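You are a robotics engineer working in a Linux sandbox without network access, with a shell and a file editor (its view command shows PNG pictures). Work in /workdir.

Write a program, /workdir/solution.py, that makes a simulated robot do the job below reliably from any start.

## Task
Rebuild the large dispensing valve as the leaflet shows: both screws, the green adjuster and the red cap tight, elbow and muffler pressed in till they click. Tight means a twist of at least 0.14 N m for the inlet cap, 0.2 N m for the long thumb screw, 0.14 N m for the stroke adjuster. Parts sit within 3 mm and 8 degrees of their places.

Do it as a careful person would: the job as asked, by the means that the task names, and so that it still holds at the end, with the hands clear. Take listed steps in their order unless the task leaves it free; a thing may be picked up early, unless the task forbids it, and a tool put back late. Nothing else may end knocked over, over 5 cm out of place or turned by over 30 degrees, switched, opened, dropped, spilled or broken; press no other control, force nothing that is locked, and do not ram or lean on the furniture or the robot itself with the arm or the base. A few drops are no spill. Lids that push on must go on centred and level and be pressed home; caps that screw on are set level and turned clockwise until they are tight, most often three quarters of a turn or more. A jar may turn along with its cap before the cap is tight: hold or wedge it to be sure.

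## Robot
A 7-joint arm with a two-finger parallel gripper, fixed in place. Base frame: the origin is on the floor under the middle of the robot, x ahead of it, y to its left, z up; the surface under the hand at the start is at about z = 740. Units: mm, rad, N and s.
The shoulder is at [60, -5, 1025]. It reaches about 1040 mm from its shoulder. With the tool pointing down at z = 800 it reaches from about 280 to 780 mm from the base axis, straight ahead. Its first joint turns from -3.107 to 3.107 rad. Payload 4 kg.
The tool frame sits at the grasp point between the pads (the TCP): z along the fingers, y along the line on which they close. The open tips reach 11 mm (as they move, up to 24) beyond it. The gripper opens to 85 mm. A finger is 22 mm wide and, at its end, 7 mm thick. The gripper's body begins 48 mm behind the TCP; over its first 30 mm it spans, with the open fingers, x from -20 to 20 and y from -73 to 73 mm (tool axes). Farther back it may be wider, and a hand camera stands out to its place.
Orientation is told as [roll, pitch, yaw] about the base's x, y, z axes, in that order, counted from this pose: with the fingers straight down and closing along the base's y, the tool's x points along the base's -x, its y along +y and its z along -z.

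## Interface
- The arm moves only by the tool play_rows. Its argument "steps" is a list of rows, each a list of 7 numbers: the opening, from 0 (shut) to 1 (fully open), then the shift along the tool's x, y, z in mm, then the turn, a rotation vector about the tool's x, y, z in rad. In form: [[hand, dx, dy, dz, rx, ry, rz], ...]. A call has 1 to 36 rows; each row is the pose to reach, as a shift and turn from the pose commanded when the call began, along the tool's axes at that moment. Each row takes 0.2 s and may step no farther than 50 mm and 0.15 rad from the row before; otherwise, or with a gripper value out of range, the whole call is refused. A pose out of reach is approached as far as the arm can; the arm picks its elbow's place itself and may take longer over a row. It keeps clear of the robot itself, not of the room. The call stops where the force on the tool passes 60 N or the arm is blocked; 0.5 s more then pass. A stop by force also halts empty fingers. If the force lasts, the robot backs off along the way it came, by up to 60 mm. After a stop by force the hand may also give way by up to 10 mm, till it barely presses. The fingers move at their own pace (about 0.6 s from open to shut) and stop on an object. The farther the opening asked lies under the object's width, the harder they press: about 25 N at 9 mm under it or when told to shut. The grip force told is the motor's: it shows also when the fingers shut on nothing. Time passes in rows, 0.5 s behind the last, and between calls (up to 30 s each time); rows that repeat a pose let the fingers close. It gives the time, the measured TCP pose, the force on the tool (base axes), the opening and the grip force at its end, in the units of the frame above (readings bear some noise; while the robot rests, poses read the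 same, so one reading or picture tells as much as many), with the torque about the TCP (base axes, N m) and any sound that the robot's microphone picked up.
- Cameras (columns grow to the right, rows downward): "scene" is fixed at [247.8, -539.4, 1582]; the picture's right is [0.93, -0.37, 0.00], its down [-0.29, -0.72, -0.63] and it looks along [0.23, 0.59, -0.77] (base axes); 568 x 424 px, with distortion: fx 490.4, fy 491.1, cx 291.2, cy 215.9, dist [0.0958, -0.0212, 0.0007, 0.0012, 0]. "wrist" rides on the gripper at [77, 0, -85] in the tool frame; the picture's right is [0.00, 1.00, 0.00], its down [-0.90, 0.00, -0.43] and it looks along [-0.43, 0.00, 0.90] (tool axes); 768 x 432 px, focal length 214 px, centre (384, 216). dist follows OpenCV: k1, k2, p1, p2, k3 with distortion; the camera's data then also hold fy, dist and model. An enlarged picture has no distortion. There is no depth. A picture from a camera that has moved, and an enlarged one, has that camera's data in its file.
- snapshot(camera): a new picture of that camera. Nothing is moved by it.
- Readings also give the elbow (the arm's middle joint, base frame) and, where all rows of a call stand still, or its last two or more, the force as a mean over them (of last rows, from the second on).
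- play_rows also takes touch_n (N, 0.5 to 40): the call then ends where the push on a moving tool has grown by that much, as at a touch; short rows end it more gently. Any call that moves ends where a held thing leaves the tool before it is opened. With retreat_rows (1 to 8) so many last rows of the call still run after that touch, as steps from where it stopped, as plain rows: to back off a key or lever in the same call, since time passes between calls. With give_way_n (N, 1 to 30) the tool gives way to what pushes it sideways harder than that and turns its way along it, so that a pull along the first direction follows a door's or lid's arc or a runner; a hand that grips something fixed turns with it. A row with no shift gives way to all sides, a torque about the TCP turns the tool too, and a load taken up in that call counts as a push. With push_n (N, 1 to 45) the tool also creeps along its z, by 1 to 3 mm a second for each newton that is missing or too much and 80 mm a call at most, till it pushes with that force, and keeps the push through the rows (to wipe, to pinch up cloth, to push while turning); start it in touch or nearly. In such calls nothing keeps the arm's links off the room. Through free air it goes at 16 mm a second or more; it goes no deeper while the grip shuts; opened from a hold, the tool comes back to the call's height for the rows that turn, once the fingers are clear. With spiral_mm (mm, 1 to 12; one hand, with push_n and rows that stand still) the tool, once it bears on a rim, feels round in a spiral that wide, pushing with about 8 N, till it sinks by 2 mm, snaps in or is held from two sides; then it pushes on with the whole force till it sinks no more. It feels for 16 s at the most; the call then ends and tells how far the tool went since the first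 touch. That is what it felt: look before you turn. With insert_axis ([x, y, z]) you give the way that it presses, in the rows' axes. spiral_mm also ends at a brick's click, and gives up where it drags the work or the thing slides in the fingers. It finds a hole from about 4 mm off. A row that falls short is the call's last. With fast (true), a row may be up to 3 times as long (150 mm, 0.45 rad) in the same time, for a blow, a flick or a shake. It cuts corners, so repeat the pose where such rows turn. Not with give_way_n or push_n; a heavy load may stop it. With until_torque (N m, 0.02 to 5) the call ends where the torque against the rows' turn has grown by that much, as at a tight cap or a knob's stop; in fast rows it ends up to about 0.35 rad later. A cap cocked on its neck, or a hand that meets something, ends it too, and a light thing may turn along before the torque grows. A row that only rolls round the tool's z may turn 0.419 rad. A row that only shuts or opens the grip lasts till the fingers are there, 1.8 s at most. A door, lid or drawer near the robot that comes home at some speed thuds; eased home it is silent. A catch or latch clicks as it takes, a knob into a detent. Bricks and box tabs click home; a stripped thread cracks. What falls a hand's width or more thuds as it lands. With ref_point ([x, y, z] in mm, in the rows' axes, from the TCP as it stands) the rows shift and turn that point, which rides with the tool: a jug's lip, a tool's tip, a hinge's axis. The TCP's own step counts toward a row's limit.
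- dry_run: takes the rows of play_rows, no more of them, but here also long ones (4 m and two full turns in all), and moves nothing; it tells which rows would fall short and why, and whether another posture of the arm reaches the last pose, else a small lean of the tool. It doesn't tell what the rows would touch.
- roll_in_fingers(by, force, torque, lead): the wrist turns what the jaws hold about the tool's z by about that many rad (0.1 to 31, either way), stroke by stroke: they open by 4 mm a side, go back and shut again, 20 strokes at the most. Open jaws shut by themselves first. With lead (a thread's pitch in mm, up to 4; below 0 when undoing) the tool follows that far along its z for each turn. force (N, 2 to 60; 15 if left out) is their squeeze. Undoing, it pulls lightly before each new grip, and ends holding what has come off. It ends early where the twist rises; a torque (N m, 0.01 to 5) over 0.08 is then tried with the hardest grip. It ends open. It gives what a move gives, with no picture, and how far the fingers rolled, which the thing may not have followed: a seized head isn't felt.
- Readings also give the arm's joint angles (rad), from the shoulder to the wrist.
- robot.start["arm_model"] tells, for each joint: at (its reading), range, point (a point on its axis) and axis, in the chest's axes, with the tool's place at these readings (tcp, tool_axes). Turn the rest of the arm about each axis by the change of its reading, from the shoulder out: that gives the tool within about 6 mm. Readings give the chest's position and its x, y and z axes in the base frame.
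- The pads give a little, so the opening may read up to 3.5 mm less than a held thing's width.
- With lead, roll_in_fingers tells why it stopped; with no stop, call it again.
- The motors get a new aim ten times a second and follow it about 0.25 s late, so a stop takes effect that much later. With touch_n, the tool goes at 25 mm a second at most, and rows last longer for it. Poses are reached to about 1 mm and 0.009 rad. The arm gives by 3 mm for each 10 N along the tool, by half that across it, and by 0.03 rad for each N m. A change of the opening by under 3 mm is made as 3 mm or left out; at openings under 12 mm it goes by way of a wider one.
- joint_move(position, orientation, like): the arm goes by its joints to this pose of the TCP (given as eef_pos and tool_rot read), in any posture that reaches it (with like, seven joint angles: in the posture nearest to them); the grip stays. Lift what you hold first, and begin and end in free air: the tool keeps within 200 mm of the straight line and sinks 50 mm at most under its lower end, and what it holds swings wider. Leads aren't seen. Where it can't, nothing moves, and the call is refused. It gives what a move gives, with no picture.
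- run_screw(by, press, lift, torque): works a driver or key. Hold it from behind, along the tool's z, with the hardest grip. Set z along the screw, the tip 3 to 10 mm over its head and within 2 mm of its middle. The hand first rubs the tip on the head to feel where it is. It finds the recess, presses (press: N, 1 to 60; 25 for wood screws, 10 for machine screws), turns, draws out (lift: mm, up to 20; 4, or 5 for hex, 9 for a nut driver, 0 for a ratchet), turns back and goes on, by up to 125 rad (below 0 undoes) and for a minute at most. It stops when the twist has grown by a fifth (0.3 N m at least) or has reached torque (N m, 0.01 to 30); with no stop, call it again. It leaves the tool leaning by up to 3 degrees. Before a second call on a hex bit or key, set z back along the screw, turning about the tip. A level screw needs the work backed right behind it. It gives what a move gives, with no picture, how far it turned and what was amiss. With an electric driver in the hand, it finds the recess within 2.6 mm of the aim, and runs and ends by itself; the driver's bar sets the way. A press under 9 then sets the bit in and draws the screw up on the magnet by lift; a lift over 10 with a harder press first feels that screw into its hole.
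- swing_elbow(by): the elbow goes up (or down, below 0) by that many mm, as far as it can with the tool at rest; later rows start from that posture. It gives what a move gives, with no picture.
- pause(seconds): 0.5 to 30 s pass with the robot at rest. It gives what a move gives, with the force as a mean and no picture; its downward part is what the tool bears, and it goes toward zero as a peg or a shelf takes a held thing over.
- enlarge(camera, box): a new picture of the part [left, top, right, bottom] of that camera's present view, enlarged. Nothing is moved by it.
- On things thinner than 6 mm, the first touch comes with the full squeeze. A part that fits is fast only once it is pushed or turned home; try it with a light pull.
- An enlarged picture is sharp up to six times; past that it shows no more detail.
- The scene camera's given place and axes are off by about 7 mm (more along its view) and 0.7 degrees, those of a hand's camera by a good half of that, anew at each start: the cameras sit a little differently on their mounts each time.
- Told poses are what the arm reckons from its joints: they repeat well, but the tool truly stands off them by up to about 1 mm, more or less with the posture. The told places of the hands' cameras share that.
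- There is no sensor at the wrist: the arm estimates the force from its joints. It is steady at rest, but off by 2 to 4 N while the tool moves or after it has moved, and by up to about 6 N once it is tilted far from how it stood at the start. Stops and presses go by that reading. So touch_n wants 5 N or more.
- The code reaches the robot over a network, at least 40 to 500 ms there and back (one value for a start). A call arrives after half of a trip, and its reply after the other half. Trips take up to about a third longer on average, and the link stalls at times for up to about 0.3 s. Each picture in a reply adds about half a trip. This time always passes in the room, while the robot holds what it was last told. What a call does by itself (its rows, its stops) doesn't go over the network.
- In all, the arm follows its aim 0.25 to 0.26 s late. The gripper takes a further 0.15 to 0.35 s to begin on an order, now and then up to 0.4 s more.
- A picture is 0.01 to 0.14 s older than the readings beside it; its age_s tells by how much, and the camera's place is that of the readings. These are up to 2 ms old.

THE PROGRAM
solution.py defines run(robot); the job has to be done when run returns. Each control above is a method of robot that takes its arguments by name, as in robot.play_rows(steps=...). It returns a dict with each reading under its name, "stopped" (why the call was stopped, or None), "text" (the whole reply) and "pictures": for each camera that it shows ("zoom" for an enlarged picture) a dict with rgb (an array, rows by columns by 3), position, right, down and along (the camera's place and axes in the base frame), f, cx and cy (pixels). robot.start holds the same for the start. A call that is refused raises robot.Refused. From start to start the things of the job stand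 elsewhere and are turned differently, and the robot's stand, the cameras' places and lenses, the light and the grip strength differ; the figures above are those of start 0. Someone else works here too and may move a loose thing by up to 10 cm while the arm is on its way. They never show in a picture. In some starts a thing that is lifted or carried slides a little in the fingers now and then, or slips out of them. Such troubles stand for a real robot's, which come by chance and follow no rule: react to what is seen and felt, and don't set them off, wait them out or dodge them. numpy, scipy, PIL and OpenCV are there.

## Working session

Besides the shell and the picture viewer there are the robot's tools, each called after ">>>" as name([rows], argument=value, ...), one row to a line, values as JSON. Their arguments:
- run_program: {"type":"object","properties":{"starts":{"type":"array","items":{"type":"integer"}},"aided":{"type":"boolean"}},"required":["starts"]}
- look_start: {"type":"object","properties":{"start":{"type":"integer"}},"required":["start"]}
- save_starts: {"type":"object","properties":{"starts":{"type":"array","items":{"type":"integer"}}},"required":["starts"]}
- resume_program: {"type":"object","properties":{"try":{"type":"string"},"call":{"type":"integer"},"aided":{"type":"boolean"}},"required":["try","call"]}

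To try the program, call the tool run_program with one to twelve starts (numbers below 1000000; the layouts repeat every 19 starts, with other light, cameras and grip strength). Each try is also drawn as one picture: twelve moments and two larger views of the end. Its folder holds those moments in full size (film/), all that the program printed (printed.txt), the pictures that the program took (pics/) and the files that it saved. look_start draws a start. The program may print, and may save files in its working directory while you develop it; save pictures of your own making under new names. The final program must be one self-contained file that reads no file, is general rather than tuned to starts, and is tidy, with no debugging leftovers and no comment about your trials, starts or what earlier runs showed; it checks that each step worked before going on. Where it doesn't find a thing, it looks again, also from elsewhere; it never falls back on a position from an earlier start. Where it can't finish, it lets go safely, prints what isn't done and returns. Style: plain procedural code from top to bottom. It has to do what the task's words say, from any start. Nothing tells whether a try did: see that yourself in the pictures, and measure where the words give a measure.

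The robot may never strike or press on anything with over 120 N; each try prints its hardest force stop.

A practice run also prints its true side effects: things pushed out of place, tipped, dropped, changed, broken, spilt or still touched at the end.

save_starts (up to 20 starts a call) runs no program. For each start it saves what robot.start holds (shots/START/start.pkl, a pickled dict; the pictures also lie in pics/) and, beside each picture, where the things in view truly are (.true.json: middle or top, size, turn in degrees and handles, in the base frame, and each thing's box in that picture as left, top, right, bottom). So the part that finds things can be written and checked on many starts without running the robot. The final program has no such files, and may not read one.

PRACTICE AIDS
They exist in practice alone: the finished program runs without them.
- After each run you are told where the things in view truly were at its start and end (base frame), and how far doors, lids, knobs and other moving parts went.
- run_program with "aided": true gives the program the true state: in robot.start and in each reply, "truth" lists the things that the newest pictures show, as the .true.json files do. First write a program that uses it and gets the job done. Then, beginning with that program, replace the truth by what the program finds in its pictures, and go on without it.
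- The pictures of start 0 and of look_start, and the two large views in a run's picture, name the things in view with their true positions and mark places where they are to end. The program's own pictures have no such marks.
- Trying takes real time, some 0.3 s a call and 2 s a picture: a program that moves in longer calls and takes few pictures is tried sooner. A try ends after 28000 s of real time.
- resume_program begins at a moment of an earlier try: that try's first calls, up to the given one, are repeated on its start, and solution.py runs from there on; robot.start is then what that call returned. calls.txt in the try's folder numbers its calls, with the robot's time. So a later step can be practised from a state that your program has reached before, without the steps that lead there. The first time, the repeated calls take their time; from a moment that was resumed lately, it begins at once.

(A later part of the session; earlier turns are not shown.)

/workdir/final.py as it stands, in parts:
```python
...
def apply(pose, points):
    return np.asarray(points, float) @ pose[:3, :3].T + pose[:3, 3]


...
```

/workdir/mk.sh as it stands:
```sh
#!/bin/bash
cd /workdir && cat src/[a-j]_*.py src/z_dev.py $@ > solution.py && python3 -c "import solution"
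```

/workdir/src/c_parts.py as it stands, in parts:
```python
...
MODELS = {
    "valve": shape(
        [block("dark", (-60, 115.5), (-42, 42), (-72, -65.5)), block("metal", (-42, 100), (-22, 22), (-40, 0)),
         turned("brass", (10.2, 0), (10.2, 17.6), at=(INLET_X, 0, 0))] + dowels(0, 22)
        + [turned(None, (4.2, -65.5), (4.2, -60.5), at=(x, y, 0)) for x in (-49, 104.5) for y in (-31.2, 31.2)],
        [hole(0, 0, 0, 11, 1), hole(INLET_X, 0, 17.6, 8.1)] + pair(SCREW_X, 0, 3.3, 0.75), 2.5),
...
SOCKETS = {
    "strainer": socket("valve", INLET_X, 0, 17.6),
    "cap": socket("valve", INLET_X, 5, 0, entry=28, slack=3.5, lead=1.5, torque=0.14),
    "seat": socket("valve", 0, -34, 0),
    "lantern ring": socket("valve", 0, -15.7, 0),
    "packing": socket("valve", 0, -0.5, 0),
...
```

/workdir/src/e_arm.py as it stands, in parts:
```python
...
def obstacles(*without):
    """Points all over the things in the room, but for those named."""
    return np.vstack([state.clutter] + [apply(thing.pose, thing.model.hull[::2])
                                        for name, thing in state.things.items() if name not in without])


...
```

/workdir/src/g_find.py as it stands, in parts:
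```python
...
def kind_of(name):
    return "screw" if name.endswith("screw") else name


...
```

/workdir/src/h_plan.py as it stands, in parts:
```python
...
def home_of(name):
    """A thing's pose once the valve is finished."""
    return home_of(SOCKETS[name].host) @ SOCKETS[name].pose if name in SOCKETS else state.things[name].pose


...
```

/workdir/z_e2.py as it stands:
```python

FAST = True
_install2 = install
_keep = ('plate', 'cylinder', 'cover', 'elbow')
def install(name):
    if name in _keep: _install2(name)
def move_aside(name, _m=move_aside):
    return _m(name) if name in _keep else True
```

```bash
cd /workdir; cat src/i_handle.py; cat src/z_dev.py
```

```text
# ---------------------------------------------------------------- picking up and setting down

def still_held():
    """Whether the fingers still hold their load."""
    if state.held and not -min(4.5, 0.7 * state.hold.squeeze) < state.reply["gripper_width"] - state.hold.width < 3:
        note("LOST", state.held, state.reply["gripper_width"], state.reply["stopped"], state.reply.get("heard"))
        state.held, state.strayed_to = None, tool_now()[:3, 3]
        set_opening(state.reply["gripper_width"] + 10)
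    return state.held is not None


def descend(tool, snug):
    """Lowers the open fingers round a thing; where they fit snugly they feel for it to both sides."""
    for offset in (0, 0.9, -0.9, 1.8, -1.8) if snug else (0,):
        goal = tool @ pose_of(offset * Y)
        if offset:
            glide(raised(state.aim, 5))
            glide(raised(goal, state.aim[2, 3] - goal[2, 3]))
        if glide(goal, 2.5 if snug else 5, touch_n=8 if snug else 12) or tool_now()[2, 3] < goal[2, 3] + 2:
            return True
        note("STOPPED on the way down", state.reply["stopped"], tool_now()[:3, 3] - goal[:3, 3], force_now())
    return False


def way_out(thing):
    """The level shift that takes a held thing from under any clutter before it is lifted."""
    others = around(obstacles(state.held), thing.pose[:3, 3])

    def room_above(shift):
        return min(room_round(thing.model.solids, pose_of(shift + rise * UP) @ thing.pose, state.clutter)
                   for rise in (15, 30))

    def room_along(shift):
        return min(min(room_round(thing.model.solids, step @ thing.pose, others),
                       hand_room(step @ state.aim, state.hold.width, others))
                   for step in (pose_of(share * shift) for share in (0.3, 0.6, 1)))

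    if room_above(0 * UP) > 8:
        return 0 * UP
    return max([0 * UP, *circle(35, 0, 12)[0]], key=lambda shift: room_above(shift) + 4 * min(room_along(shift), 6))


def pick(name, grasp):
    """Looks at a thing from over it, takes it and lifts it; tells whether it is in the hand."""
    thing, hold = state.things[name], grasp.hold
    state.opening = grasp.opening
    depth = hull_of(thing)[:, 2].max() - tips_height(grasp.tool, hold.width)
    hover = within_reach(raised(grasp.tool, depth + 35))
    if not travel(hover) or not refit(look(hull_of(thing), 18), thing):
        return False
    yaws, planned = closing_yaws(thing, hold), grasp.tool @ grasp.grip
    moved = np.linalg.norm(apply(thing.pose, hold.point) - apply(planned, hold.point))
    if moved > 15 or apart(thing.pose, planned)[1] > 1 or not len(yaws):
        return False
    tool = grasp_at(thing, hold, min(yaws, key=lambda yaw: abs(wrap(yaw - yaw_of(grasp.tool)))), tilt_of(grasp.tool))
    if not takes_hold(thing, hold, tool):
        note("STOPPED no hold", name)
        return False
    play(straight(state.aim, raised(tool, depth + 10), 15))
    if not descend(tool, grasp.opening - hold.width < 5):
        glide(hover)
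        return False
    set_opening(hold.width - hold.squeeze)
    note("closed", name, state.reply["gripper_width"] - hold.width, "off", tool_now()[:3, 3] - tool[:3, 3], force_now())
    state.held, state.hold, state.grip = name, hold, squared(np.linalg.inv(tool_now()) @ thing.pose, hold)
    if 3 <= state.reply["gripper_width"] - hold.width < 14:
        # A thing that leans only turns square to the pads once it hangs free.
        play(straight(state.aim, raised(tool, 14), 4) + [raised(tool, 14)] * 3)
        note("SQUARED", state.reply["gripper_width"] - hold.width)
        if state.reply["gripper_width"] - hold.width >= 3:
            glide(tool, 4, touch_n=10)
    if state.reply["gripper_width"] < state.opening + 1.2:
        state.doubted.append((thing.kind, middle_of(thing)))
    if not still_held():
        glide(hover)
        return False
    shift = way_out(thing)
    if shift.any():
        note("WAY OUT", name, shift)
        glide(pose_of(shift + 2 * UP) @ state.aim, 5, touch_n=12)
    glide(raised(state.aim, 55 if thing.kind == "screw" else 30), 15)
    note("lifted", force_now())
    return still_held()


def let_go(pose):
    """Opens the fingers and lifts them off a thing that is left at a pose."""
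    thing = state.things[state.held]
    thing.pose, state.held = pose, None
    set_opening(state.hold.width + 8)
    glide(raised(state.aim, max(10.0, hull_of(thing)[:, 2].max() + 15 - tips_height(state.aim, 0))), 15)


def fit_in_hand(view, model, taken, point, swings):
    """A held thing's pose in a picture, after a shift and one of some swings about the point that the pads hold.

    One picture shows a shift across its rays only; a large one is taken for a slide up or down the pads.
    """
    closing = view.tool[:3, 1]
    across = unit(np.cross(closing, point - view.pose[:3, 3]))
    frame = pose_of(point, np.c_[np.cross(closing, across), closing, across])
    poses = [moved_by(taken, np.array([0, 0, 0, 0, swing, 0]), frame) for swing in swings]
    pose = search(view, model, poses, 7, view.covers, np.array([across, 0.12 * closing]))
    shift = (apply(pose, unapply(taken, point)) - point) @ across
    if abs(shift) > 1.2 and abs(across[2]) > 0.4:
        frame = pose_of(point, np.c_[np.cross(closing, UP), closing, UP])
        pose = pose_of(shift * (UP / across[2] - across)) @ pose
    spread = (0.03, 0.3, 3, 0.004, 0.05 if len(swings) > 1 else 0.001, 0.004)
    return refine([view], model, pose, spread, frame, (5, 4, 3, 2), view.covers)[0]


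def measure_grip(view, margin):
    """Fits the held thing to a picture, as it was taken or, if that fits better by a margin, swung in the fingers."""
    thing, taken = state.things[state.held], view.tool @ state.grip
    point = apply(taken, state.hold.point)
    poses = [fit_in_hand(view, thing.model, taken, point, swings) for swings in ([0.0], np.linspace(-0.3, 0.3, 13))]
    fits = [likeness(view, thing.model, pose, view.covers)[0] for pose in poses]
    swung = thing.kind in SWINGING and fits[1] > margin * fits[0]
    change = lambda pose: np.r_[apply(pose, state.hold.point) - point, Rotation.from_matrix(view.tool[:3, :3].T @ pose[:3, :3] @ taken[:3, :3].T @ view.tool[:3, :3]).as_rotvec()[1]]
    note("grip", thing.kind, np.array(fits), change(poses[0]), change(poses[1]), "SLID" * bool(swung))
    true_note(view, thing, poses[int(swung)])
    state.grip = np.linalg.inv(view.tool) @ poses[int(swung)]


def peck_for_hole(goal, slack):
    """Feels for the hole under a long thing, whose foot may have swung; tells whether it sank or was held in."""
    stop, held_in = raised(goal, state.aim[2, 3] - goal[2, 3]), 0
    beyond = max(-8.0, goal[2, 3] + slack - stop[2, 3])
    for forward, sideways in ((3, 0), (-3, 0), (0, 2), (0, -2), (6.5, 0), (-6.5, 0), (10, 0), (-10, 0)):
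        aside = pose_of(forward * np.cross(stop[:3, 1], UP) + sideways * stop[:3, 1]) @ stop
        glide(raised(state.aim, stop[2, 3] + 4 - state.aim[2, 3]))
        glide(raised(aside, 4), 3, touch_n=10)
        glide(raised(aside, beyond), 1.5, touch_n=7)
        note("PECK", forward, sideways, tool_now()[:3, 3] - stop[:3, 3], force_now())
        if not still_held():
            return False
        held_in += np.linalg.norm((tool_now() - aside)[:2, 3]) > 1.8
        if held_in == 2 or tool_now()[2, 3] < stop[2, 3] + 0.5 * beyond:
            glide(raised(stop, beyond), 1.5, touch_n=15)
            glide(goal, 2.5, touch_n=10)
            return still_held()
    return False


def lower(goal, slack=0.0):
    """Lowers the held thing into a hole till the hand is at a pose, or within the slack; tells whether it went in."""

    def short():
        return tool_now()[2, 3] - goal[2, 3] - slack

    glide(goal, 2.5, touch_n=10)
    note("lowered", state.held, "short", short(), "off", tool_now()[:2, 3] - goal[:2, 3], force_now(), state.reply.get("heard"))
    if not still_held():
        return False
    if state.hold.point[2] > 32:
        return short() < 4 or peck_for_hole(goal, slack)
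    if short() > 2:
        rows = [[state.opening / FULLY_OPEN, 0, 0, 0, 0, 0, 0]] * 3
        order("play_rows", steps=rows, push_n=10, spiral_mm=4, insert_axis=(-state.aim[2, :3]).tolist())
        note("SPIRAL", state.reply["stopped"], "short", short(), "off", tool_now()[:2, 3] - goal[:2, 3], force_now())
    return still_held() and short() < 3.5


def set_down(release, goal):
    """Sets the held thing down, on the table or in a rack, in a pose from which it settles at a goal.

    Tells whether it stayed in the hand till there.
    """
    racked = is_racked(kind_of(state.held), goal)
    travel(raised(release @ np.linalg.inv(state.grip), 55 if racked else 20))
    if still_held():
        low = release_pose(state.hold, state.grip, raised(release, -0.5), TABLE - 1)
        if racked:
            lower(low)
        else:
            glide(low, 2.5, touch_n=6)
        note("set down", tool_now()[:3, 3] - low[:3, 3], force_now())
    if not still_held():
        return False
    let_go(goal)
    return True


def insert(plan):
    """Carries the held thing over its socket, aims by a picture of both and lowers it; tells whether it went in."""
    thing, place = state.things[state.held], plan.place
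    host = state.things[place.host]

    def over(host_pose):
        return raised(host_pose @ plan.spot, place.rise) @ np.linalg.inv(state.grip)

    for margin in (1.35, 1.1):
        arrived = travel(over(host.pose))
        if not still_held() or not arrived:
            return False
        mouth = apply(host.pose, [place.pose[0, 3], 0, place.mouth])
        view = look(np.vstack([apply(tool_now() @ state.grip, thing.model.hull), mouth + CORNERS * [20, 20, 0]]), 12)
        measure_grip(view, margin)
        covers = covers_round(view, host) + [(thing.model, view.tool @ state.grip)]
        if host.kind.endswith("rack"):
            host.pose = fit_resting(view, host, 5, 0.01, covers)
        host_pose = refine([view], host.model, host.pose, (0.5, 0.5, 0.05, 0.001, 0.001, 0.002), covers=covers)[0]
        shot(view, "insert " + state.held, (thing.model, view.tool @ state.grip), (host.model, host_pose))
        low = release_pose(state.hold, state.grip, host_pose @ plan.spot, host_pose[2, 3] + place.mouth)
        slack = max(0.0, (host_pose @ plan.spot @ np.linalg.inv(state.grip))[2, 3] + place.slack - low[2, 3])
        glide(over(host_pose), 5)
        glide(raised(state.aim, 4 - HOVER), 5)
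        note("host", host_pose[:3, 3] - host.pose[:3, 3], "aim error", tool_now()[:3, 3] - state.aim[:3, 3])
        if lower(low, slack):
            return True
        if not state.held:
            return False
        glide(raised(state.aim, over(host_pose)[2, 3] - state.aim[2, 3]), 8)
    return False


# ---- dev only
import pickle, os, time, json
NM = {'carbide seat':'seat','lantern ring':'lantern ring','stem packing':'packing','isolator plate':'plate','air cylinder':'cylinder','buffer ring':'buffer ring','closing spring':'spring','spring cup':'cup','cylinder cover':'cover','inlet strainer':'strainer','needle piston':'piston','inlet cap':'cap','long thumb screw':'screw','stroke adjuster':'adjuster','air elbow':'elbow','exhaust muffler':'muffler'}
def _fmt(a):
    if isinstance(a, np.ndarray):
        if a.shape == (4, 4):
            return '<%s %s>' % (np.round(a[:3, 3], 2).tolist(), np.round(Rotation.from_matrix(a[:3, :3]).as_rotvec(), 4).tolist())
        return str(np.round(a, 3 if np.abs(a).max(initial=0) < 0.2 else 2).tolist())
    if isinstance(a, (float, np.floating)): return '%.2f' % a
    return str(a)
_log = []
def force_now(): return np.array(state.reply["contact_force"])
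def note(*args):
    line = ' '.join(['[%4.0f]' % state.reply['time_s'], *map(_fmt, args)])
    if any(w in line for w in ('REFUSED', 'LOST', 'SLID', 'SPIRAL', 'STOPPED', 'found again', 'travel cut', 'stock', 'PUSH', 'NO PLAN', 'SKIP', 'TURNING')) and 'found again' not in line: _log.append(line[:150])
    with open('log.txt', 'a') as f: f.write(line + '\n')
def summary():
    print('\n'.join(_log[:12])); print('done', len(state.done))
def resume(robot):
    state.robot, state.reply = robot, robot.start
    restore(RESUME)
FAST, STOP, RESUME = False, None, None
_shots = [0]
def shot(view, name, *placed):
    im = view.rgb.copy()
    for (model, pose), col in zip(placed, [(255, 0, 255), (0, 255, 0), (0, 255, 255), (255, 128, 0)] * 9):
        px = seen_edges(view, model, pose, getattr(view, 'covers', ()))[1]
        for u, v in px: cv2.circle(im, (int(round(u * 16)), int(round(v * 16))), 14, col, -1, cv2.LINE_AA, 4)
    _shots[0] += 1
    tag = 'o%03d_%s' % (_shots[0], name.replace(' ', '_'))
    cv2.imwrite(tag + '.jpg', im[..., ::-1])
    pickle.dump(dict(rgb=view.rgb, pose=view.pose, f=view.f, centre=view.centre, tool=tool_now(), width=state.reply['gripper_width'],
                     placed=[p for _, p in placed], truth=state.reply.get('truth'), things={k: (t.kind, t.pose) for k, t in state.things.items()}, held=state.held, grip=state.grip, wood=getattr(state, 'wood', None)), open(tag + '.pkl', 'wb'))
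def checkpoint():
    d = {k: v for k, v in vars(state).items() if k not in ('robot', 'reply', 'things')}
    d['things'] = {k: {a: b for a, b in vars(t).items() if a != 'model'} for k, t in state.things.items()}
    pickle.dump(d, open('ck_%05d.pkl' % round(state.reply['time_s']), 'wb'))
    note('checkpoint', len(state.done))
def restore(path):
    d = pickle.load(open(path, 'rb'))
    vars(state).update(d)
    state.things = {k: SimpleNamespace(model=MODELS[t['kind']], **t) for k, t in d['things'].items()}
def peek(name):
    t = state.things[name]
    view = look(apply(t.pose, t.model.hull), 25)
    shot(view, 'peek ' + name, (t.model, t.pose))
def seed_from_truth():
    for name, (kind, pose) in pickle.load(open('/workdir/seeds.pkl', 'rb'))[SEED].items():
        state.things[name] = SimpleNamespace(kind=kind, model=MODELS[kind], pose=pose)
SEED = 0
def dump(view, tag):
    pickle.dump(dict(rgb=view.rgb, pose=view.pose, f=view.f, centre=view.centre, tool=view.covers[0][1], width=state.reply['gripper_width'], placed=[]), open('o_' + tag + '.pkl', 'wb'))
def true_note(view, thing, pose):
    mid = apply(pose, (thing.model.hull.min(0) + thing.model.hull.max(0)) / 2)
    near = [t for t in view.truth or [] if NM.get(t['name']) == thing.kind and np.linalg.norm(t['centre'] - mid) < 40]
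    for t in near: note('   truth', thing.kind, np.array(t['centre']) - mid, 'tilt', t['tilt'], 'yaw', t['yaw'])

# ---- drop harness (practice only): lets each part go once, somewhere on its way, to exercise the recovery
STRESS, DRAGS = False, {'cap': ['elbow'], 'seat': ['muffler'], 'plate': ['piston']}
_dropped, _travel, _take_stock, _install = [], travel, take_stock, install
def _truth_of(name):
    r = state.robot.snapshot(camera='scene')
    return [t for t in r.get('truth') or [] if NM.get(t['name']) == kind_of(name)]
def travel(goal):
    import sys
    if not (STRESS and state.held and state.held not in _dropped and sys._getframe(1).f_code.co_name == 'insert'): return _travel(goal)
    name = state.held; _dropped.append(name)
    rng = np.random.default_rng(int(abs(state.aim[0, 3]) * 1000))
    if name in ('plate', 'cylinder', 'cover') and rng.random() < 0.5: return _travel(goal)
    poses = route(goal)
    k = int(rng.uniform(0.45, 0.97) * (len(poses) - 2))
    if k > 16 and not play(poses[:k - 16]): return False
    part = (poses + [goal] * 4)[max(0, k - 16):k + 4]
    steps = np.linalg.inv(state.aim) @ np.array(part)
    hand = np.full(len(steps), state.opening); hand[-4:] = min(state.hold.width + 14, FULLY_OPEN)
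    order('play_rows', steps=np.c_[hand / FULLY_OPEN, steps[:, :3, 3], Rotation.from_matrix(steps[:, :3, :3]).as_rotvec()].tolist())
    state.opening = hand[-1]; reply = state.reply; order('pause', seconds=2)
    note('DROP', name, 'at', tool_now()[:3, 3] - state.things['valve'].pose[:3, 3] * [1, 1, 0], [(np.round(np.array(t['centre']) - state.things['valve'].pose[:3, 3] * [1, 1, 0]).tolist(), t['tilt']) for t in _truth_of(name)])
    return False
def take_stock(shift):
    if STRESS and 'valve' in state.things and shift == -1: raise Unfinished('one survey is enough')
    return _take_stock(shift)
def install(name):
    if not STRESS: return _install(name)
    try:
        for other in DRAGS.get(name, ()):
            before = _truth_of(other); push_clear(other); after = _truth_of(other)
            note('PUSH truth', other, [(t['centre'], t['tilt'], t['yaw']) for t in before + after]); look_for(other)
        _install(name)
    except Unfinished as why:
        if state.held: set_down(*[state.things[state.held].pose] * 2)
        ts = [t for t in _truth_of(name) if not (kind_of(name) == 'screw' and t['tilt'] < 8)]
        note('SKIP', name, why, [(t['centre'], t['tilt'], t['yaw']) for t in ts])
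        for t in [t for t in ts if t['centre'][2] > 700][:1]:
            for yaw in (PI / 2, PI, 3 * PI / 2):
                shot(look_from(np.array(t['centre']) + CORNERS * [40, 40, 20], yaw, 0.45, 250, 20), 'skip ' + name)
        if name in ('plate', 'cylinder', 'cover'): raise
        state.things[name] = new_thing(kind_of(name), home_of(name)); state.done.append(name)
```

```bash
cd /workdir; cat src/h_plan.py
```

```text
# ---------------------------------------------------------------- planning grasps

X, Y = np.eye(3)[:2]


def hold_at(width, height, x=0.0, across=None, squeeze=10.0, aside=0.0):
    """Where the pads take a part, along which axis they close (None: any across z), and how far off their middle."""
    return SimpleNamespace(width=width, point=np.array([x, 0, height]), across=across, squeeze=squeeze, aside=aside)


# A part goes into its socket by its first hold; the others serve to get it out of a tight spot.
HOLDS = {
    "strainer": [hold_at(14.3, 25), hold_at(14.2, 12)], "cap": [hold_at(28, 19)], "seat": [hold_at(21, 16)],
    "lantern ring": [hold_at(21, 13.5)], "packing": [hold_at(21, 10)], "buffer ring": [hold_at(28, 12, squeeze=3)],
    "spring": [hold_at(19.7, 20)], "cup": [hold_at(25.2, 9)],
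    "plate": [hold_at(44, 9, x, Y) for x in (0, -28, 28)] + [hold_at(84, 7, across=X)],
    "cylinder": [*(hold_at(44, 30, x, Y) for x in (0, -26, 26)), hold_at(44, 42, across=Y),
                 hold_at(84, 23, across=X), hold_at(84, 38, across=X)],
    "cover": [*(hold_at(44, 12, x, Y) for x in (-18, 15, 30)), hold_at(44, 8, -55, Y),
              hold_at(26, 13, -25, UP), hold_at(84, 25, across=X)],
    "piston": [hold_at(14, 84.5), hold_at(29.2, 62.5), hold_at(5.9, 42)],
    "screw": [hold_at(24.8, 112.5), hold_at(5.9, 78)], "adjuster": [hold_at(28.2, 45), hold_at(14.1, 22)],
    "elbow": [hold_at(25.4, 30, 6.2, X), hold_at(13, 13), hold_at(37, 18.5, across=UP), hold_at(6, 2)],
    "muffler": [hold_at(17.1, 35), hold_at(17.7, 15), *(hold_at(47, 23.5, across=UP, aside=by) for by in (0, 6, -6))],
}
for kind, length in (("strainer", 28), ("cap", 30), ("seat", 18), ("lantern ring", 15), ("packing", 12),
                     ("buffer ring", 12), ("spring", 26), ("cup", 11), ("adjuster", 52)):
    HOLDS[kind] += [hold_at(length, length / 2, across=UP, squeeze=4, aside=by) for by in (0, 6, -6)]
SEATED_TURNS = {"plate": (0, PI), "cylinder": (0, PI), "cover": (0,), "elbow": (0,)}
SWINGING = ("plate", "cylinder", "cover", "piston", "adjuster", "elbow", "muffler")
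TILTS = (0, 0.2, -0.2, 0.35, -0.35, 0.5, -0.5, 0.65, -0.65, 0.8, -0.8, 0.92, -0.92)
PAD_DEPTH = 6.0


def home_of(name):
    """A thing's pose once the valve is finished."""
    return home_of(SOCKETS[name].host) @ SOCKETS[name].pose if name in SOCKETS else state.things[name].pose


def foreseen(name):
    """The obstacles that there will be when a part's turn comes."""
    before = list(SOCKETS)[:list(SOCKETS).index(name)]
    return np.vstack([obstacles(name, *before)]
                     + [apply(home_of(other), MODELS[kind_of(other)].hull[::2]) for other in before])


def around(points, place):
    return points[np.linalg.norm(points[:, :2] - place[:2], axis=1) < 400]


def failures(tool):
    """How often the hand has failed at about this pose."""
    return sum(distance < 20 and angle < 0.4 for distance, angle in (apart(tool, other) for other in state.failed))


def tips_height(tool, width):
    return lowest(fingers(width).solids, tool)


def grasp_at(thing, hold, yaw, tilt):
    """The tool's pose that takes a thing at a hold; nearer to the pads' lowest corner if its floor is in the way."""
    tool = tool_pose((0, 0, 0), yaw, tilt)
    tool[:3, 3] = apply(thing.pose, hold.point) + apply(tool, [hold.aside, 0, PAD_DEPTH - tip_reach(hold.width)])
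    from_corner = tool[:3, :3] @ [np.clip(30 * tilt, -8, 8), 0, -PAD_DEPTH]
    lift = max(0.0, lowest(thing.model.solids, thing.pose) + 2 - tips_height(tool, hold.width))
    return pose_of(from_corner / from_corner[2] * lift) @ tool


def closing_yaws(thing, hold):
    """The yaws at which the fingers can close on a hold."""
    if hold.across is None and abs(thing.pose[2, 2]) > 0.9:
        return PI / 2 + np.arange(20) * PI / 10
    across = np.cross(thing.pose[:3, 2], UP) if hold.across is None else thing.pose[:3, :3] @ hold.across
    return heading(across) + np.array([-PI / 2, PI / 2]) if abs(across[2]) < 0.45 else []


def squared(grip, hold):
    """A thing's pose in the hand once the pads have centred it and turned it square to them."""
    axis, point = grip[:3, :3] @ (UP if hold.across is None else hold.across), apply(grip, hold.point)
    turn = np.cross(axis, unit(axis * (1 - Y if hold.across is None else Y)))
    return pose_of(-point * Y) @ moved_by(grip, np.r_[0, 0, 0, turn], pose_of(point))


def open_width(hold, tool, points):
    """The widest handy opening for a grasp, and the room that it leaves."""
    for spare in (24, 16, 10, 7):
        width = min(hold.width + spare, FULLY_OPEN)
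        room = min(hand_room(raised(tool, rise), width, points) for rise in (0, 25, 55))
        if room > min(5, spare / 4):
            break
    return width, room


def takes_hold(thing, hold, tool):
    """Whether the pads pinch a thing at its hold while the rest of the hand keeps off it."""
    own = apply(tool @ squared(np.linalg.inv(tool) @ thing.pose, hold), thing.model.hull)
    return room_round(fingers(hold.width - 4).solids, tool, own) <= -0.9 and hand_room(tool, hold.width + 2, own) > 0


def grasps(thing, holds, points):
    """The ways to take a thing, each with a cost for leaning and for lack of room, the cheapest first."""
    points, found = around(points, thing.pose[:3, 3]), []
    for rank, hold in enumerate(holds):
        yaws = closing_yaws(thing, hold)
        for yaw in yaws:
            for tilt in TILTS:
                tool = grasp_at(thing, hold, yaw, tilt)
                if not (reachable(tool) and reachable(raised(tool, 55)) and takes_hold(thing, hold, tool)):
                    continue
                grip = squared(np.linalg.inv(tool) @ thing.pose, hold)
                opening, room = open_width(hold, tool, points)
                if room > 1:
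                    cost = (abs(tilt) + 3 / room + 2 / (opening - hold.width) + 0.08 * abs(roll_of(tool) - PI)
                            + 0.2 * rank + 2 * apart(tool @ grip, thing.pose)[1] + failures(tool))
                    found.append(SimpleNamespace(hold=hold, tool=tool, grip=grip, opening=opening, cost=cost))
                    if len(yaws) > 2 and thing.pose[2, 2] > 0.999:
                        break
    return sorted(found, key=lambda grasp: grasp.cost)


def release_pose(hold, grip, goal, mouth):
    """The tool's pose that brings a held thing to its goal, or as near as the fingers may come to the mouth."""
    tool = goal @ np.linalg.inv(grip)
    return raised(tool, max(0.0, mouth + 2.5 - tips_height(tool, hold.width)))


def plan_insertion(kind, options, place, points, turns):
    """The cheapest pair of a grasp and a pose of the hand that puts a thing into a socket, or None."""
    host, plans = home_of(place.host), []
    goal, points = host @ place.pose, around(points, host[:3, 3])
    for grasp in options:
        tool = goal @ np.linalg.inv(grasp.grip)
        if abs(tilt_of(tool)) > (1.0 if kind in LONG_PARTS else 0.05) or abs(tool[2, 1]) > 0.1:
            continue
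        for turn in turns or PI / 2 + np.arange(8) * PI / 4 - yaw_of(tool):
            spot = turned_about(goal, goal[:3, 3], turn)
            low = release_pose(grasp.hold, grasp.grip, spot, host[2, 3] + place.mouth)
            high = raised(spot, place.rise) @ np.linalg.inv(grasp.grip)
            if reachable(low) and reachable(high):
                cost = grasp.cost + 1.2 * abs(tilt_of(low)) + 0.2 * abs(wrap(yaw_of(low) - PI / 2)) + failures(low)
                plans.append(SimpleNamespace(grasp=grasp, cost=cost, low=low, high=high, place=place,
                                             spot=np.linalg.inv(host) @ spot))
    for plan in sorted(plans, key=lambda plan: plan.cost):
        if min(hand_room(tool, plan.grasp.hold.width + 8, points) for tool in (plan.low, plan.high)) > 1.5:
            return plan
    return None


def plan_next(thing, place, points):
    """A plan that takes a thing into its socket or, failing that, stands a lying elbow in a rack."""
    options = grasps(thing, HOLDS[thing.kind][:1], points)
    plan = plan_insertion(thing.kind, options, place, points, SEATED_TURNS.get(thing.kind))
    if plan is None and thing.kind == "elbow" and thing.pose[2, 2] < 0.9:
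        stands = [socket("tall rack", x, 31, 44) for x in (-62, 0, 62)] + [socket("low rack", 0, 6, 19)]
        plans = [plan_insertion("elbow", options, stand, points, None)
                 for stand in stands if stand.host in state.things]
        plans = [plan for plan in plans if plan and reachable(tool_pose(plan.high[:3, 3] + 60 * UP, PI))]
        plan = min(plans, key=lambda plan: plan.cost, default=None)
    return plan


def free_spots(points, near):
    """Roomy places on the table that are easy to reach, the best first."""
    grid = state.table_top
    radius = np.linalg.norm(grid - SHOULDER[:2], axis=1)
    room = np.minimum(spatial.cKDTree(points[:, :2]).query(grid)[0], 110)
    worth = room - 0.15 * np.abs(radius - 480) - 0.03 * np.linalg.norm(grid - near[:2], axis=1)
    spots = []
    for index in np.argsort(-worth):
        if len(spots) < 24 and room[index] > 35 and all(np.linalg.norm(grid[index] - spot) > 55 for spot in spots):
            spots.append(grid[index])
    return spots


def leaning(model, rest, grip):
    """A thing's pose on the edge of its foot, so that the hand leans less and the thing still settles into its rest."""
    low, points = rest @ np.linalg.inv(grip), apply(rest, model.hull)
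    way, middle, foot = unit(low[:3, 2] * [1, 1, 0]), points.mean(axis=0), points[points[:, 2] < 0.3]
    edge = foot[(foot @ way).argmax()]
    angle = min(0.4 * math.atan2((edge - middle) @ way, middle[2]), PI - slope_of(low))
    return moved_by(rest, np.r_[0, 0, 0, angle * np.cross(UP, way)], pose_of(edge))


def rolled_level(model, rests, grip):
    """The rests, turned about the thing's own axis so that the pads close along a level line."""
    poses = [rest @ pose_of(axes=spin((heading(rest[2, :3]) + side - heading(grip[1, :3])) * UP))
             for rest in rests for side in (-PI / 2, PI / 2)]
    return [pose for pose in poses if lowest(model.solids, pose) > -1]


def set_downs(thing, options, rests, spots):
    """The ways to bring a thing from one of some grasps into one of some rests on a spot, the cheapest first."""
    grips, plans = {}, []
    for grasp in options:
        axes = grasp.grip[:3, 2] if grasp.hold.across is None else grasp.grip[:3, :3].ravel()
        grips.setdefault((id(grasp.hold), *np.round(axes, 2)), grasp)
    for grasp in grips.values():
        for rest in rests if grasp.hold.across is not None else rolled_level(thing.model, rests, grasp.grip):
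            release = leaning(thing.model, rest, grasp.grip) if rest[2, 2] > thing.pose[2, 2] + 0.3 else rest
            tool = release @ np.linalg.inv(grasp.grip)
            if abs(tool[2, 1]) > 0.3 or abs(tilt_of(tool)) > 0.95 or lowest(HAND_BODY, tool) < 6:
                continue
            for rank, spot in enumerate(spots):
                for roll in np.arange(2, 15) * PI / 8:
                    there = pose_of(np.r_[spot, TABLE], spin((bearing(spot) + roll - yaw_of(tool)) * UP))
                    cost = grasp.cost + abs(tilt_of(tool)) + 0.1 * (abs(roll - PI) + rank)
                    plans.append(SimpleNamespace(grasp=grasp, low=there @ tool, release=there @ release,
                                                 goal=there @ rest, place=None, rank=rank, cost=cost))
    return sorted(plans, key=lambda plan: plan.cost)


def has_room(thing, plan, points):
    """Whether the hand and the thing fit where a plan sets it down."""
    return (reachable(plan.low) and hand_room(plan.low, plan.grasp.hold.width + 8, points) > 5
            and room_round(thing.model.solids, plan.goal, points) > 10)


def plan_turn(thing, points):
    """A plan that brings a fallen thing a quarter of a turn nearer to standing upright, or None."""
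    rests = [rest for rest in RESTS[thing.kind] if 0.3 < rest[2, 2] - thing.pose[2, 2] < 1.4]
    if not rests:
        return None
    plans = set_downs(thing, grasps(thing, HOLDS[thing.kind], points), rests, free_spots(points, thing.pose[:3, 3]))
    return next((plan for plan in plans if has_room(thing, plan, points)), None)


def plan_onward(thing, place, points):
    return plan_next(thing, place, points) or plan_turn(thing, points)


def plan_rest(name, points, least_move=0):
    """A plan that sets a part down elsewhere on the table, so that it can go on from there; or None."""
    thing, later, tried = state.things[name], foreseen(name), []
    rests = [rest for rest in RESTS[thing.kind] if abs(rest[2, 2] - thing.pose[2, 2]) < 0.45]
    spots = [spot for spot in free_spots(np.vstack([points, later]), thing.pose[:3, 3])
             if np.linalg.norm(spot - middle_of(thing)[:2]) >= least_move][:10]
    for plan in set_downs(thing, grasps(thing, HOLDS[thing.kind], points), rests, spots):
        repeats = any(plan.rank == other.rank and (is_round(thing) or apart(plan.goal, other.goal)[1] < 0.7)
                      for other in tried)
        if not repeats and has_room(thing, plan, points):
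            if plan_onward(new_thing(thing.kind, plan.goal), SOCKETS[name], later):
                return plan
            tried.append(plan)
        if len(tried) == 40:
            break
    return None


def plan_for(name, points):
    """A plan for a part's next move, whether into its socket or towards a pose from which it can get there."""
    return plan_onward(state.things[name], SOCKETS[name], points) or plan_rest(name, points)


def plan_close(name):
    """A plan for a tight spot, which counts on the clutter being mapped a little wider than it is."""
    away = unit((state.clutter - middle_of(state.things[name])) * [1, 1, 0])
    return plan_for(name, np.vstack([state.clutter + 6 * away, obstacles(name)[len(state.clutter):]]))


def slides(thing, points):
    """The level shifts by which a thing can slide over the table, the one that frees it best first."""
    nearest = spatial.cKDTree(points[:, :2])

    def room(shift):
        return room_round(thing.model.solids, pose_of(shift) @ thing.pose, points)

    def worth(shift):
        return nearest.query((hull_of(thing)[::10] + shift)[:, :2])[0].mean() - 0.2 * np.linalg.norm(shift)

    return sorted((shift for length in (45, 100) for shift in circle(length, 0, length * PI / 12)[0]
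                   if is_on_table(middle_of(thing) + shift, 45)
                   and min(room(share * shift) for share in np.linspace(0, 1, 9)) > min(room(0 * shift), 2) - 1),
                  key=worth, reverse=True)


def pushing_poses(thing, shift):
    """Poses of the shut hand, just behind a thing's stoutest piece, from which to push it along a level shift."""
    own, piece = hull_of(thing)[::2], max(thing.model.solids, key=lambda solid: solid.half.prod())
    middle, floor, top = apply(thing.pose @ piece.pose, piece.middle), own[:, 2].min(), own[:, 2].max()
    yaws, heights = heading(shift) + np.arange(4) * PI / 2, (floor + 3, max(floor + 8.5, top - 6))
    for tilt, yaw, aside, height in itertools.product((0, 0.35, -0.35, 0.65, -0.65), yaws, (0, 8, -8), heights):
        tool = tool_pose(middle, yaw, tilt) @ pose_of([aside, 0, -tip_reach(0)])
        tool = raised(tool, height - tips_height(tool, 0))
        if room_round(fingers(0).solids[::4], tool, own) < -1.5:
            while room_round(fingers(0).solids, tool, own) < 3:
                tool = pose_of(-4 * unit(shift)) @ tool
            yield tool


def plan_push(name):
    """The hand's poses (over, behind and after) for a push that gets a hemmed-in part into the open, or None."""
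    thing = state.things[name]
    points = around(obstacles(name), thing.pose[:3, 3])
    for shift in slides(thing, points):
        for tool in pushing_poses(thing, shift):
            over, after = raised(tool, 20) @ pose_of(-40 * UP), pose_of(shift) @ tool
            if not failures(tool) and all(hand_room(step, 0, points) > 1.5 and reachable(step)
                                          for step in [tool] + straight(tool, after, 12) + straight(tool, over, 12)):
                return over, tool, after
    return None
```

```bash
cd /workdir; cat >> z_e2.py <<'EOF'
def foreseen(name):
    before = [o for o in list(SOCKETS)[:list(SOCKETS).index(name)] if o in _keep]
    return np.vstack([obstacles(name, *before)] + [apply(home_of(other), MODELS[kind_of(other)].hull[::2]) for other in before])
EOF
./mk.sh z_e2.py
```

```text
(no output)
```

>>> run_program(starts=[262,281])

```text
start 262: the program ran to its end; ended at 411 s after 167 calls; force stops 0; side effects: none; picture: runs/040_start262/film.png
truly, at the start (base frame, mm): carbide seat middle [663.0, 398.0, 749.0], turned -104.0 degrees; lantern ring middle [626.0, 258.0, 747.0], turned 109.0 degrees; stem packing middle [834.0, 400.0, 746.0], turned 177.0 degrees; isolator plate middle [874.0, -148.0, 746.0], turned 100.0 degrees; air cylinder middle [445.0, 113.0, 767.0], turned 48.0 degrees; buffer ring middle [725.0, 163.0, 746.0], turned -44.0 degrees; closing spring middle [497.0, 359.0, 753.0], turned 102.0 degrees; spring cup middle [455.0, 396.0, 745.0], turned 83.0 degrees; cylinder cover middle [587.0, -135.0, 755.0], turned -76.0 degrees; inlet strainer middle [667.0, 242.0, 754.0], turned -69.0 degrees; needle piston middle [711.0, 115.0, 755.0], turned 42.0 degrees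; inlet cap middle [529.0, 234.0, 755.0], turned -171.0 degrees; long thumb screw middle [718.0, -88.0, 803.0], turned -90.0 degrees; long thumb screw middle [718.0, -212.0, 803.0], turned -90.0 degrees; stroke adjuster middle [407.0, 257.0, 751.0], turned -121.0 degrees; air elbow middle [561.0, 13.0, 749.0], turned 145.0 degrees
truly, at the end (base frame, mm): carbide seat middle [663.0, 398.0, 749.0], turned -104.0 degrees; lantern ring middle [626.0, 258.0, 747.0], turned 109.0 degrees; stem packing middle [834.0, 400.0, 746.0], turned 177.0 degrees; isolator plate middle [618.0, 80.0, 818.0], turned -90.0 degrees; air cylinder middle [618.0, 80.0, 851.0], turned -90.0 degrees; buffer ring middle [725.0, 163.0, 746.0], turned -44.0 degrees; closing spring middle [497.0, 359.0, 753.0], turned 102.0 degrees; spring cup middle [455.0, 396.0, 745.0], turned 83.0 degrees; cylinder cover middle [618.0, 46.0, 886.0], turned -90.0 degrees; inlet strainer middle [667.0, 242.0, 754.0], turned -69.0 degrees; needle piston middle [711.0, 115.0, 755.0], turned 42.0 degrees; inlet cap middle [529.0, 234.0, 755.0], turned -171.0 degrees; long thumb screw middle [718.0, -88.0, 803.0], turned -90.0 degrees; long thumb screw middle [718.0, -212.0, 803.0], turned -90.0 degrees; stroke adjuster middle [407.0, 257.0, 751.0], turned -121.0 degrees; air elbow middle [625.0, 11.0, 904.0], turned -84.0 degrees
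Stopped: the elbow doesn't click home. Not done: strainer, cap, seat, lantern ring, packing, buffer ring, piston, spring, cup, first screw, second screw, adjuster, elbow, muffler.
[ 119] stock {} missing []
[ 262] STOPPED no hold elbow
[ 347] TURNING -0.06 25.40 49.40 -1.63 0.00
done 3

start 281: the program ran to its end; ended at 350 s after 156 calls; force stops 0; side effects: none; picture: runs/040_start281/film.png
truly, at the start (base frame, mm): carbide seat middle [663.0, 398.0, 749.0], turned -104.0 degrees; lantern ring middle [626.0, 258.0, 747.0], turned 109.0 degrees; stem packing middle [834.0, 400.0, 746.0], turned 177.0 degrees; isolator plate middle [874.0, -148.0, 746.0], turned 100.0 degrees; air cylinder middle [444.0, 113.0, 767.0], turned 48.0 degrees; buffer ring middle [725.0, 163.0, 746.0], turned -44.0 degrees; closing spring middle [497.0, 359.0, 753.0], turned 102.0 degrees; spring cup middle [455.0, 396.0, 745.0], turned 83.0 degrees; cylinder cover middle [587.0, -134.0, 755.0], turned -76.0 degrees; inlet strainer middle [667.0, 242.0, 754.0], turned -69.0 degrees; needle piston middle [711.0, 115.0, 755.0], turned 42.0 degrees; inlet cap middle [529.0, 234.0, 755.0], turned -171.0 degrees; long thumb screw middle [718.0, -88.0, 803.0], turned -90.0 degrees; long thumb screw middle [718.0, -212.0, 803.0], turned -90.0 degrees; stroke adjuster middle [407.0, 257.0, 751.0], turned -121.0 degrees; air elbow middle [561.0, 13.0, 749.0], turned 145.0 degrees
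truly, at the end (base frame, mm): lantern ring middle [626.0, 258.0, 747.0], turned 109.0 degrees; stem packing middle [834.0, 400.0, 746.0], turned 177.0 degrees; isolator plate middle [618.0, 81.0, 818.0], turned -90.0 degrees; air cylinder middle [618.0, 81.0, 851.0], turned -90.0 degrees; closing spring middle [497.0, 359.0, 753.0], turned 102.0 degrees; spring cup middle [455.0, 396.0, 745.0], turned 83.0 degrees; cylinder cover middle [618.0, 46.0, 886.0], turned -90.0 degrees; inlet strainer middle [667.0, 242.0, 754.0], turned -69.0 degrees; needle piston middle [711.0, 115.0, 755.0], turned 42.0 degrees; inlet cap middle [529.0, 234.0, 755.0], turned -171.0 degrees; long thumb screw middle [718.0, -88.0, 803.0], turned -90.0 degrees; long thumb screw middle [718.0, -212.0, 803.0], turned -90.0 degrees; stroke adjuster middle [407.0, 257.0, 751.0], turned -121.0 degrees; air elbow middle [624.0, 13.0, 904.0], turned -71.0 degrees; exhaust muffler middle [644.0, 313.0, 749.0], turned -104.0 degrees
Stopped: the elbow doesn't click home. Not done: strainer, cap, seat, lantern ring, packing, buffer ring, piston, spring, cup, first screw, second screw, adjuster, elbow, muffler.
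[ 107] stock {'tall rack': 0.29} missing []
[ 238] STOPPED no hold elbow
done 3
```

```bash
cd /workdir; tail -60 runs/040_start262/log.txt | cut -c1-260; echo; tail -45 runs/040_start281/log.txt | cut -c1-260
```

```text
[ 166] refit plate [0.7] moved [-0.64, 0.35, -0.0] up 1.00
[ 172] closed plate 0.00 off [0.04, 0.35, 0.46] [-0.1, 0.9, 0.4]
[ 173] lifted [-0.6, 0.2, -2.0]
[ 177] grip plate [0.65, 0.65] [-0.17, -0.23, -0.16, -0.0] [-0.18, -0.24, -0.18, -0.01] 
[ 181] host [0.169, -0.019, 0.002] aim error [0.17, 0.76, -0.15]
[ 184] lowered plate short -0.15 off [0.27, -0.14] [1.7, 0.4, -0.1] None
[ 189] check plate e 0.75 c 0.71 off [0.35, 0.16, 0.06] -0.01
[ 189] checkpoint 1
[ 189] plan cylinder pick 44 -2.30 0.00 68 put plate [617.39, 80.05, 870.23] 1.57 0.00
[ 197] refit cylinder [0.61, 0.46] moved [-0.61, -0.22, -0.0] up 1.00
[ 204] closed cylinder 0.00 off [0.22, 0.27, 0.36] [-0.7, -0.5, -0.1]
[ 205] lifted [-0.1, 0.6, -3.8]
[ 212] grip cylinder [0.66, 0.66] [-0.12, 0.25, 0.19, -0.0] [-0.12, 0.25, 0.19, -0.0] 
[ 216] host [0.161, -0.014, 0.0] aim error [0.137, 0.061, 0.0]
[ 218] lowered cylinder short 0.60 off [0.44, -0.14] [0.5, -0.9, -1.4] None
[ 223] check cylinder e 0.75 c 0.79 off [0.44, 0.28, 0.1] 0.00
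[ 223] checkpoint 2
[ 223] checkpoint 2
[ 223] checkpoint 2
[ 223] checkpoint 2
[ 223] checkpoint 2
[ 223] plan cover pick 44 -4.46 0.00 68 put cylinder [617.38, 62.05, 898.23] 1.57 -0.00
[ 227] refit cover [0.74] moved [0.25, -0.53, 0.0] up 1.00
[ 233] closed cover 0.00 off [-0.3, 0.21, 0.36] [0.1, 0.5, 0.6]
[ 235] lifted [0.4, -0.1, -4.0]
[ 237] grip cover [0.61, 0.63] [-0.06, -0.4, -0.3, -0.0] [-0.06, -0.36, -0.27, -0.0] 
[ 241] host [-0.01, -0.012, -0.0] aim error [0.27, 0.09, -0.48]
[ 244] lowered cover short -0.38 off [0.37, -0.01] [1.4, 1.2, -3.5] None
[ 249] check cover e 0.71 c 0.96 off [0.44, 0.1, 0.24] -0.00
[ 249] checkpoint 3
[ 249] checkpoint 3
[ 249] checkpoint 3
[ 249] checkpoint 3
[ 249] plan elbow pick 13 0.94 -0.65 37 put None [542.7, -134.55, 768.47] -4.19 -0.65
[ 249] tight travel 5.03 11.17
[ 262] refit elbow [0.4, 0.39, 0.41, 0.5] moved [1.58, 1.36, 0.0] up 0.00
[ 262] STOPPED no hold elbow
[ 262] tight travel 9.51 10.91
[ 273] refit elbow [0.47, 0.34, 0.34, 0.47] moved [-2.22, -1.53, -0.0] up 0.00
[ 273] found again elbow <[544.81, 1.06, 746.5] [-1.6276, 0.1362, -0.8306]> 0.39
[ 273] plan elbow pick 6 -2.19 0.65 30 put None [520.46, -100.38, 768.17] -4.58 0.65
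[ 286] refit elbow [0.52, 0.43, 0.41, 0.51] moved [0.45, 0.64, -0.0] up 0.00
[ 293] closed elbow 0.00 off [0.59, -0.06, 0.23] [-0.6, -1.1, 0.6]
[ 294] lifted [-1.1, -1.5, 0.2]
[ 304] set down [-0.27, -0.24, -0.3] [-0.2, 1.4, -0.4]
[ 307] plan elbow pick 25.40 -1.44 0.92 49.40 put cover [623.78, -6.15, 928.62] -4.70 -0.65
[ 315] refit elbow [0.36, 0.56, 0.38, 0.35] moved [-4.4, 0.01, -0.0] up -0.00
[ 321] closed elbow 0.20 off [0.01, 0.18, 0.35] [-0.4, -1.9, 1.7]
[ 323] lifted [-1.3, -3.1, 0.4]
[ 332] grip elbow [0.39, 0.39] [-0.55, 0.14, 0.53, 0.0] [-0.55, 0.14, 0.53, 0.0] 
[ 336] host [0.21, 0.53, 0.02] aim error [-0.144, 0.079, -0.132]
[ 338] lowered elbow short -0.23 off [0.36, -0.72] [0.0, -2.7, 2.3] None
[ 343] check elbow e 0.45 c 0.97 off [0.055, 0.169, 0.037] -0.01
[ 347] turn -0.06 [0.26, -0.02, 0.19]
[ 347] TURNING -0.06 25.40 49.40 -1.63 0.00
[ 363] turned None 25.60 [1.6, 1.0, 0.0]
[ 374] turn -0.01 [-0.45, 0.11, 0.05]
[ 385] press elbow [0.26, -4.75, -3.9] [-2.8, -5.1, 14.6] None None
[ 395] press elbow [0.76, -6.65, -5.3] [-1.7, -7.4, 13.9] None None
[ 405] press elbow [0.56, -6.55, -5.1] [-0.4, -4.5, 12.3] None None

[ 193] grip cylinder [0.64, 0.64] [0.06, 0.65, 0.48, 0.0] [0.06, 0.65, 0.47, 0.0] 
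[ 196] host [0.46, 0.39, 0.0] aim error [0.25, -0.27, -0.08]
[ 198] lowered cylinder short 0.62 off [-0.05, -0.77] [-2.7, -1.7, -1.1] None
[ 203] check cylinder e 0.76 c 0.70 off [0.29, 0.05, 0.1] -0.00
[ 203] checkpoint 2
[ 203] checkpoint 2
[ 203] checkpoint 2
[ 203] checkpoint 2
[ 203] checkpoint 2
[ 203] plan cover pick 44 -4.46 0.00 68 put cylinder [618.86, 61.8, 898.09] 1.57 0.00
[ 207] refit cover [0.74] moved [-0.32, 0.46, 0.0] up 1.00
[ 212] closed cover 0.00 off [-0.74, 0.43, 0.16] [-1.9, -0.2, 2.6]
[ 213] lifted [-2.5, 0.1, -3.1]
[ 216] grip cover [0.66, 0.67] [-0.0, -0.36, -0.25, -0.0] [-0.0, -0.31, -0.22, -0.01] 
[ 219] host [-0.022, 0.006, -0.0] aim error [-0.43, 0.23, -0.5]
[ 222] lowered cover short -0.20 off [-0.33, 0.13] [1.2, -1.3, -3.6] None
[ 227] check cover e 0.70 c 0.96 off [0.45, 0.48, -0.07] 0.00
[ 227] checkpoint 3
[ 227] checkpoint 3
[ 227] checkpoint 3
[ 227] checkpoint 3
[ 227] plan elbow pick 13 0.95 -0.65 37 put None [542.7, -134.55, 768.47] -4.19 -0.65
[ 227] tight travel 5.09 11.44
[ 238] refit elbow [0.41, 0.4, 0.41, 0.52] moved [0.15, -1.11, 0.0] up -0.00
[ 238] STOPPED no hold elbow
[ 238] tight travel 10.34 11.65
[ 250] refit elbow [0.48, 0.35, 0.34, 0.46] moved [-0.55, 1.19, -0.0] up 0.00
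[ 250] found again elbow <[546.29, 0.89, 746.5] [-1.6277, 0.1374, -0.8317]> 0.41
[ 250] plan elbow pick 6 -2.19 0.65 30 put None [520.46, -100.38, 768.17] -4.58 0.65
[ 260] refit elbow [0.49, 0.42, 0.41, 0.49] moved [-0.29, -0.85, -0.0] up -0.00
[ 265] closed elbow 0.00 off [-0.2, -0.33, -0.47] [-2.2, -0.9, 1.5]
[ 267] lifted [-0.4, -1.0, -0.3]
[ 275] set down [0.33, -0.09, 0.67] [-0.7, -0.7, 1.8]
[ 278] plan elbow pick 25.40 -1.44 0.92 49.40 put cover [625.3, -6.4, 928.49] -4.70 -0.65
[ 287] refit elbow [0.33, 0.55, 0.37, 0.34] moved [-3.26, 0.24, -0.0] up -0.00
[ 292] closed elbow 0.20 off [-0.78, -0.25, 0.05] [-1.7, -0.8, 1.2]
[ 293] lifted [0.4, -1.2, 0.4]
[ 302] grip elbow [0.4, 0.42] [-0.22, 0.0, 0.0, -0.0] [-0.23, 0.01, 0.05, -0.02] 
[ 306] host [0.31, 0.27, 0.01] aim error [0.37, 0.45, -0.36]
[ 308] lowered elbow short -0.26 off [0.17, -0.65] [-0.1, -0.9, 4.0] None
[ 313] check elbow e 0.52 c 0.97 off [0.42, 0.3, 0.06] 0.01
[ 315] turn 0.02 [1.03, 0.59, 0.23]
[ 326] press elbow [1.05, -6.9, -5.27] [-2.8, -7.4, 13.0] None None
[ 335] press elbow [0.65, -6.2, -4.87] [-2.7, -4.5, 13.0] None None
[ 344] press elbow [1.15, -6.4, -5.57] [-3.1, -7.9, 13.0] None None
```

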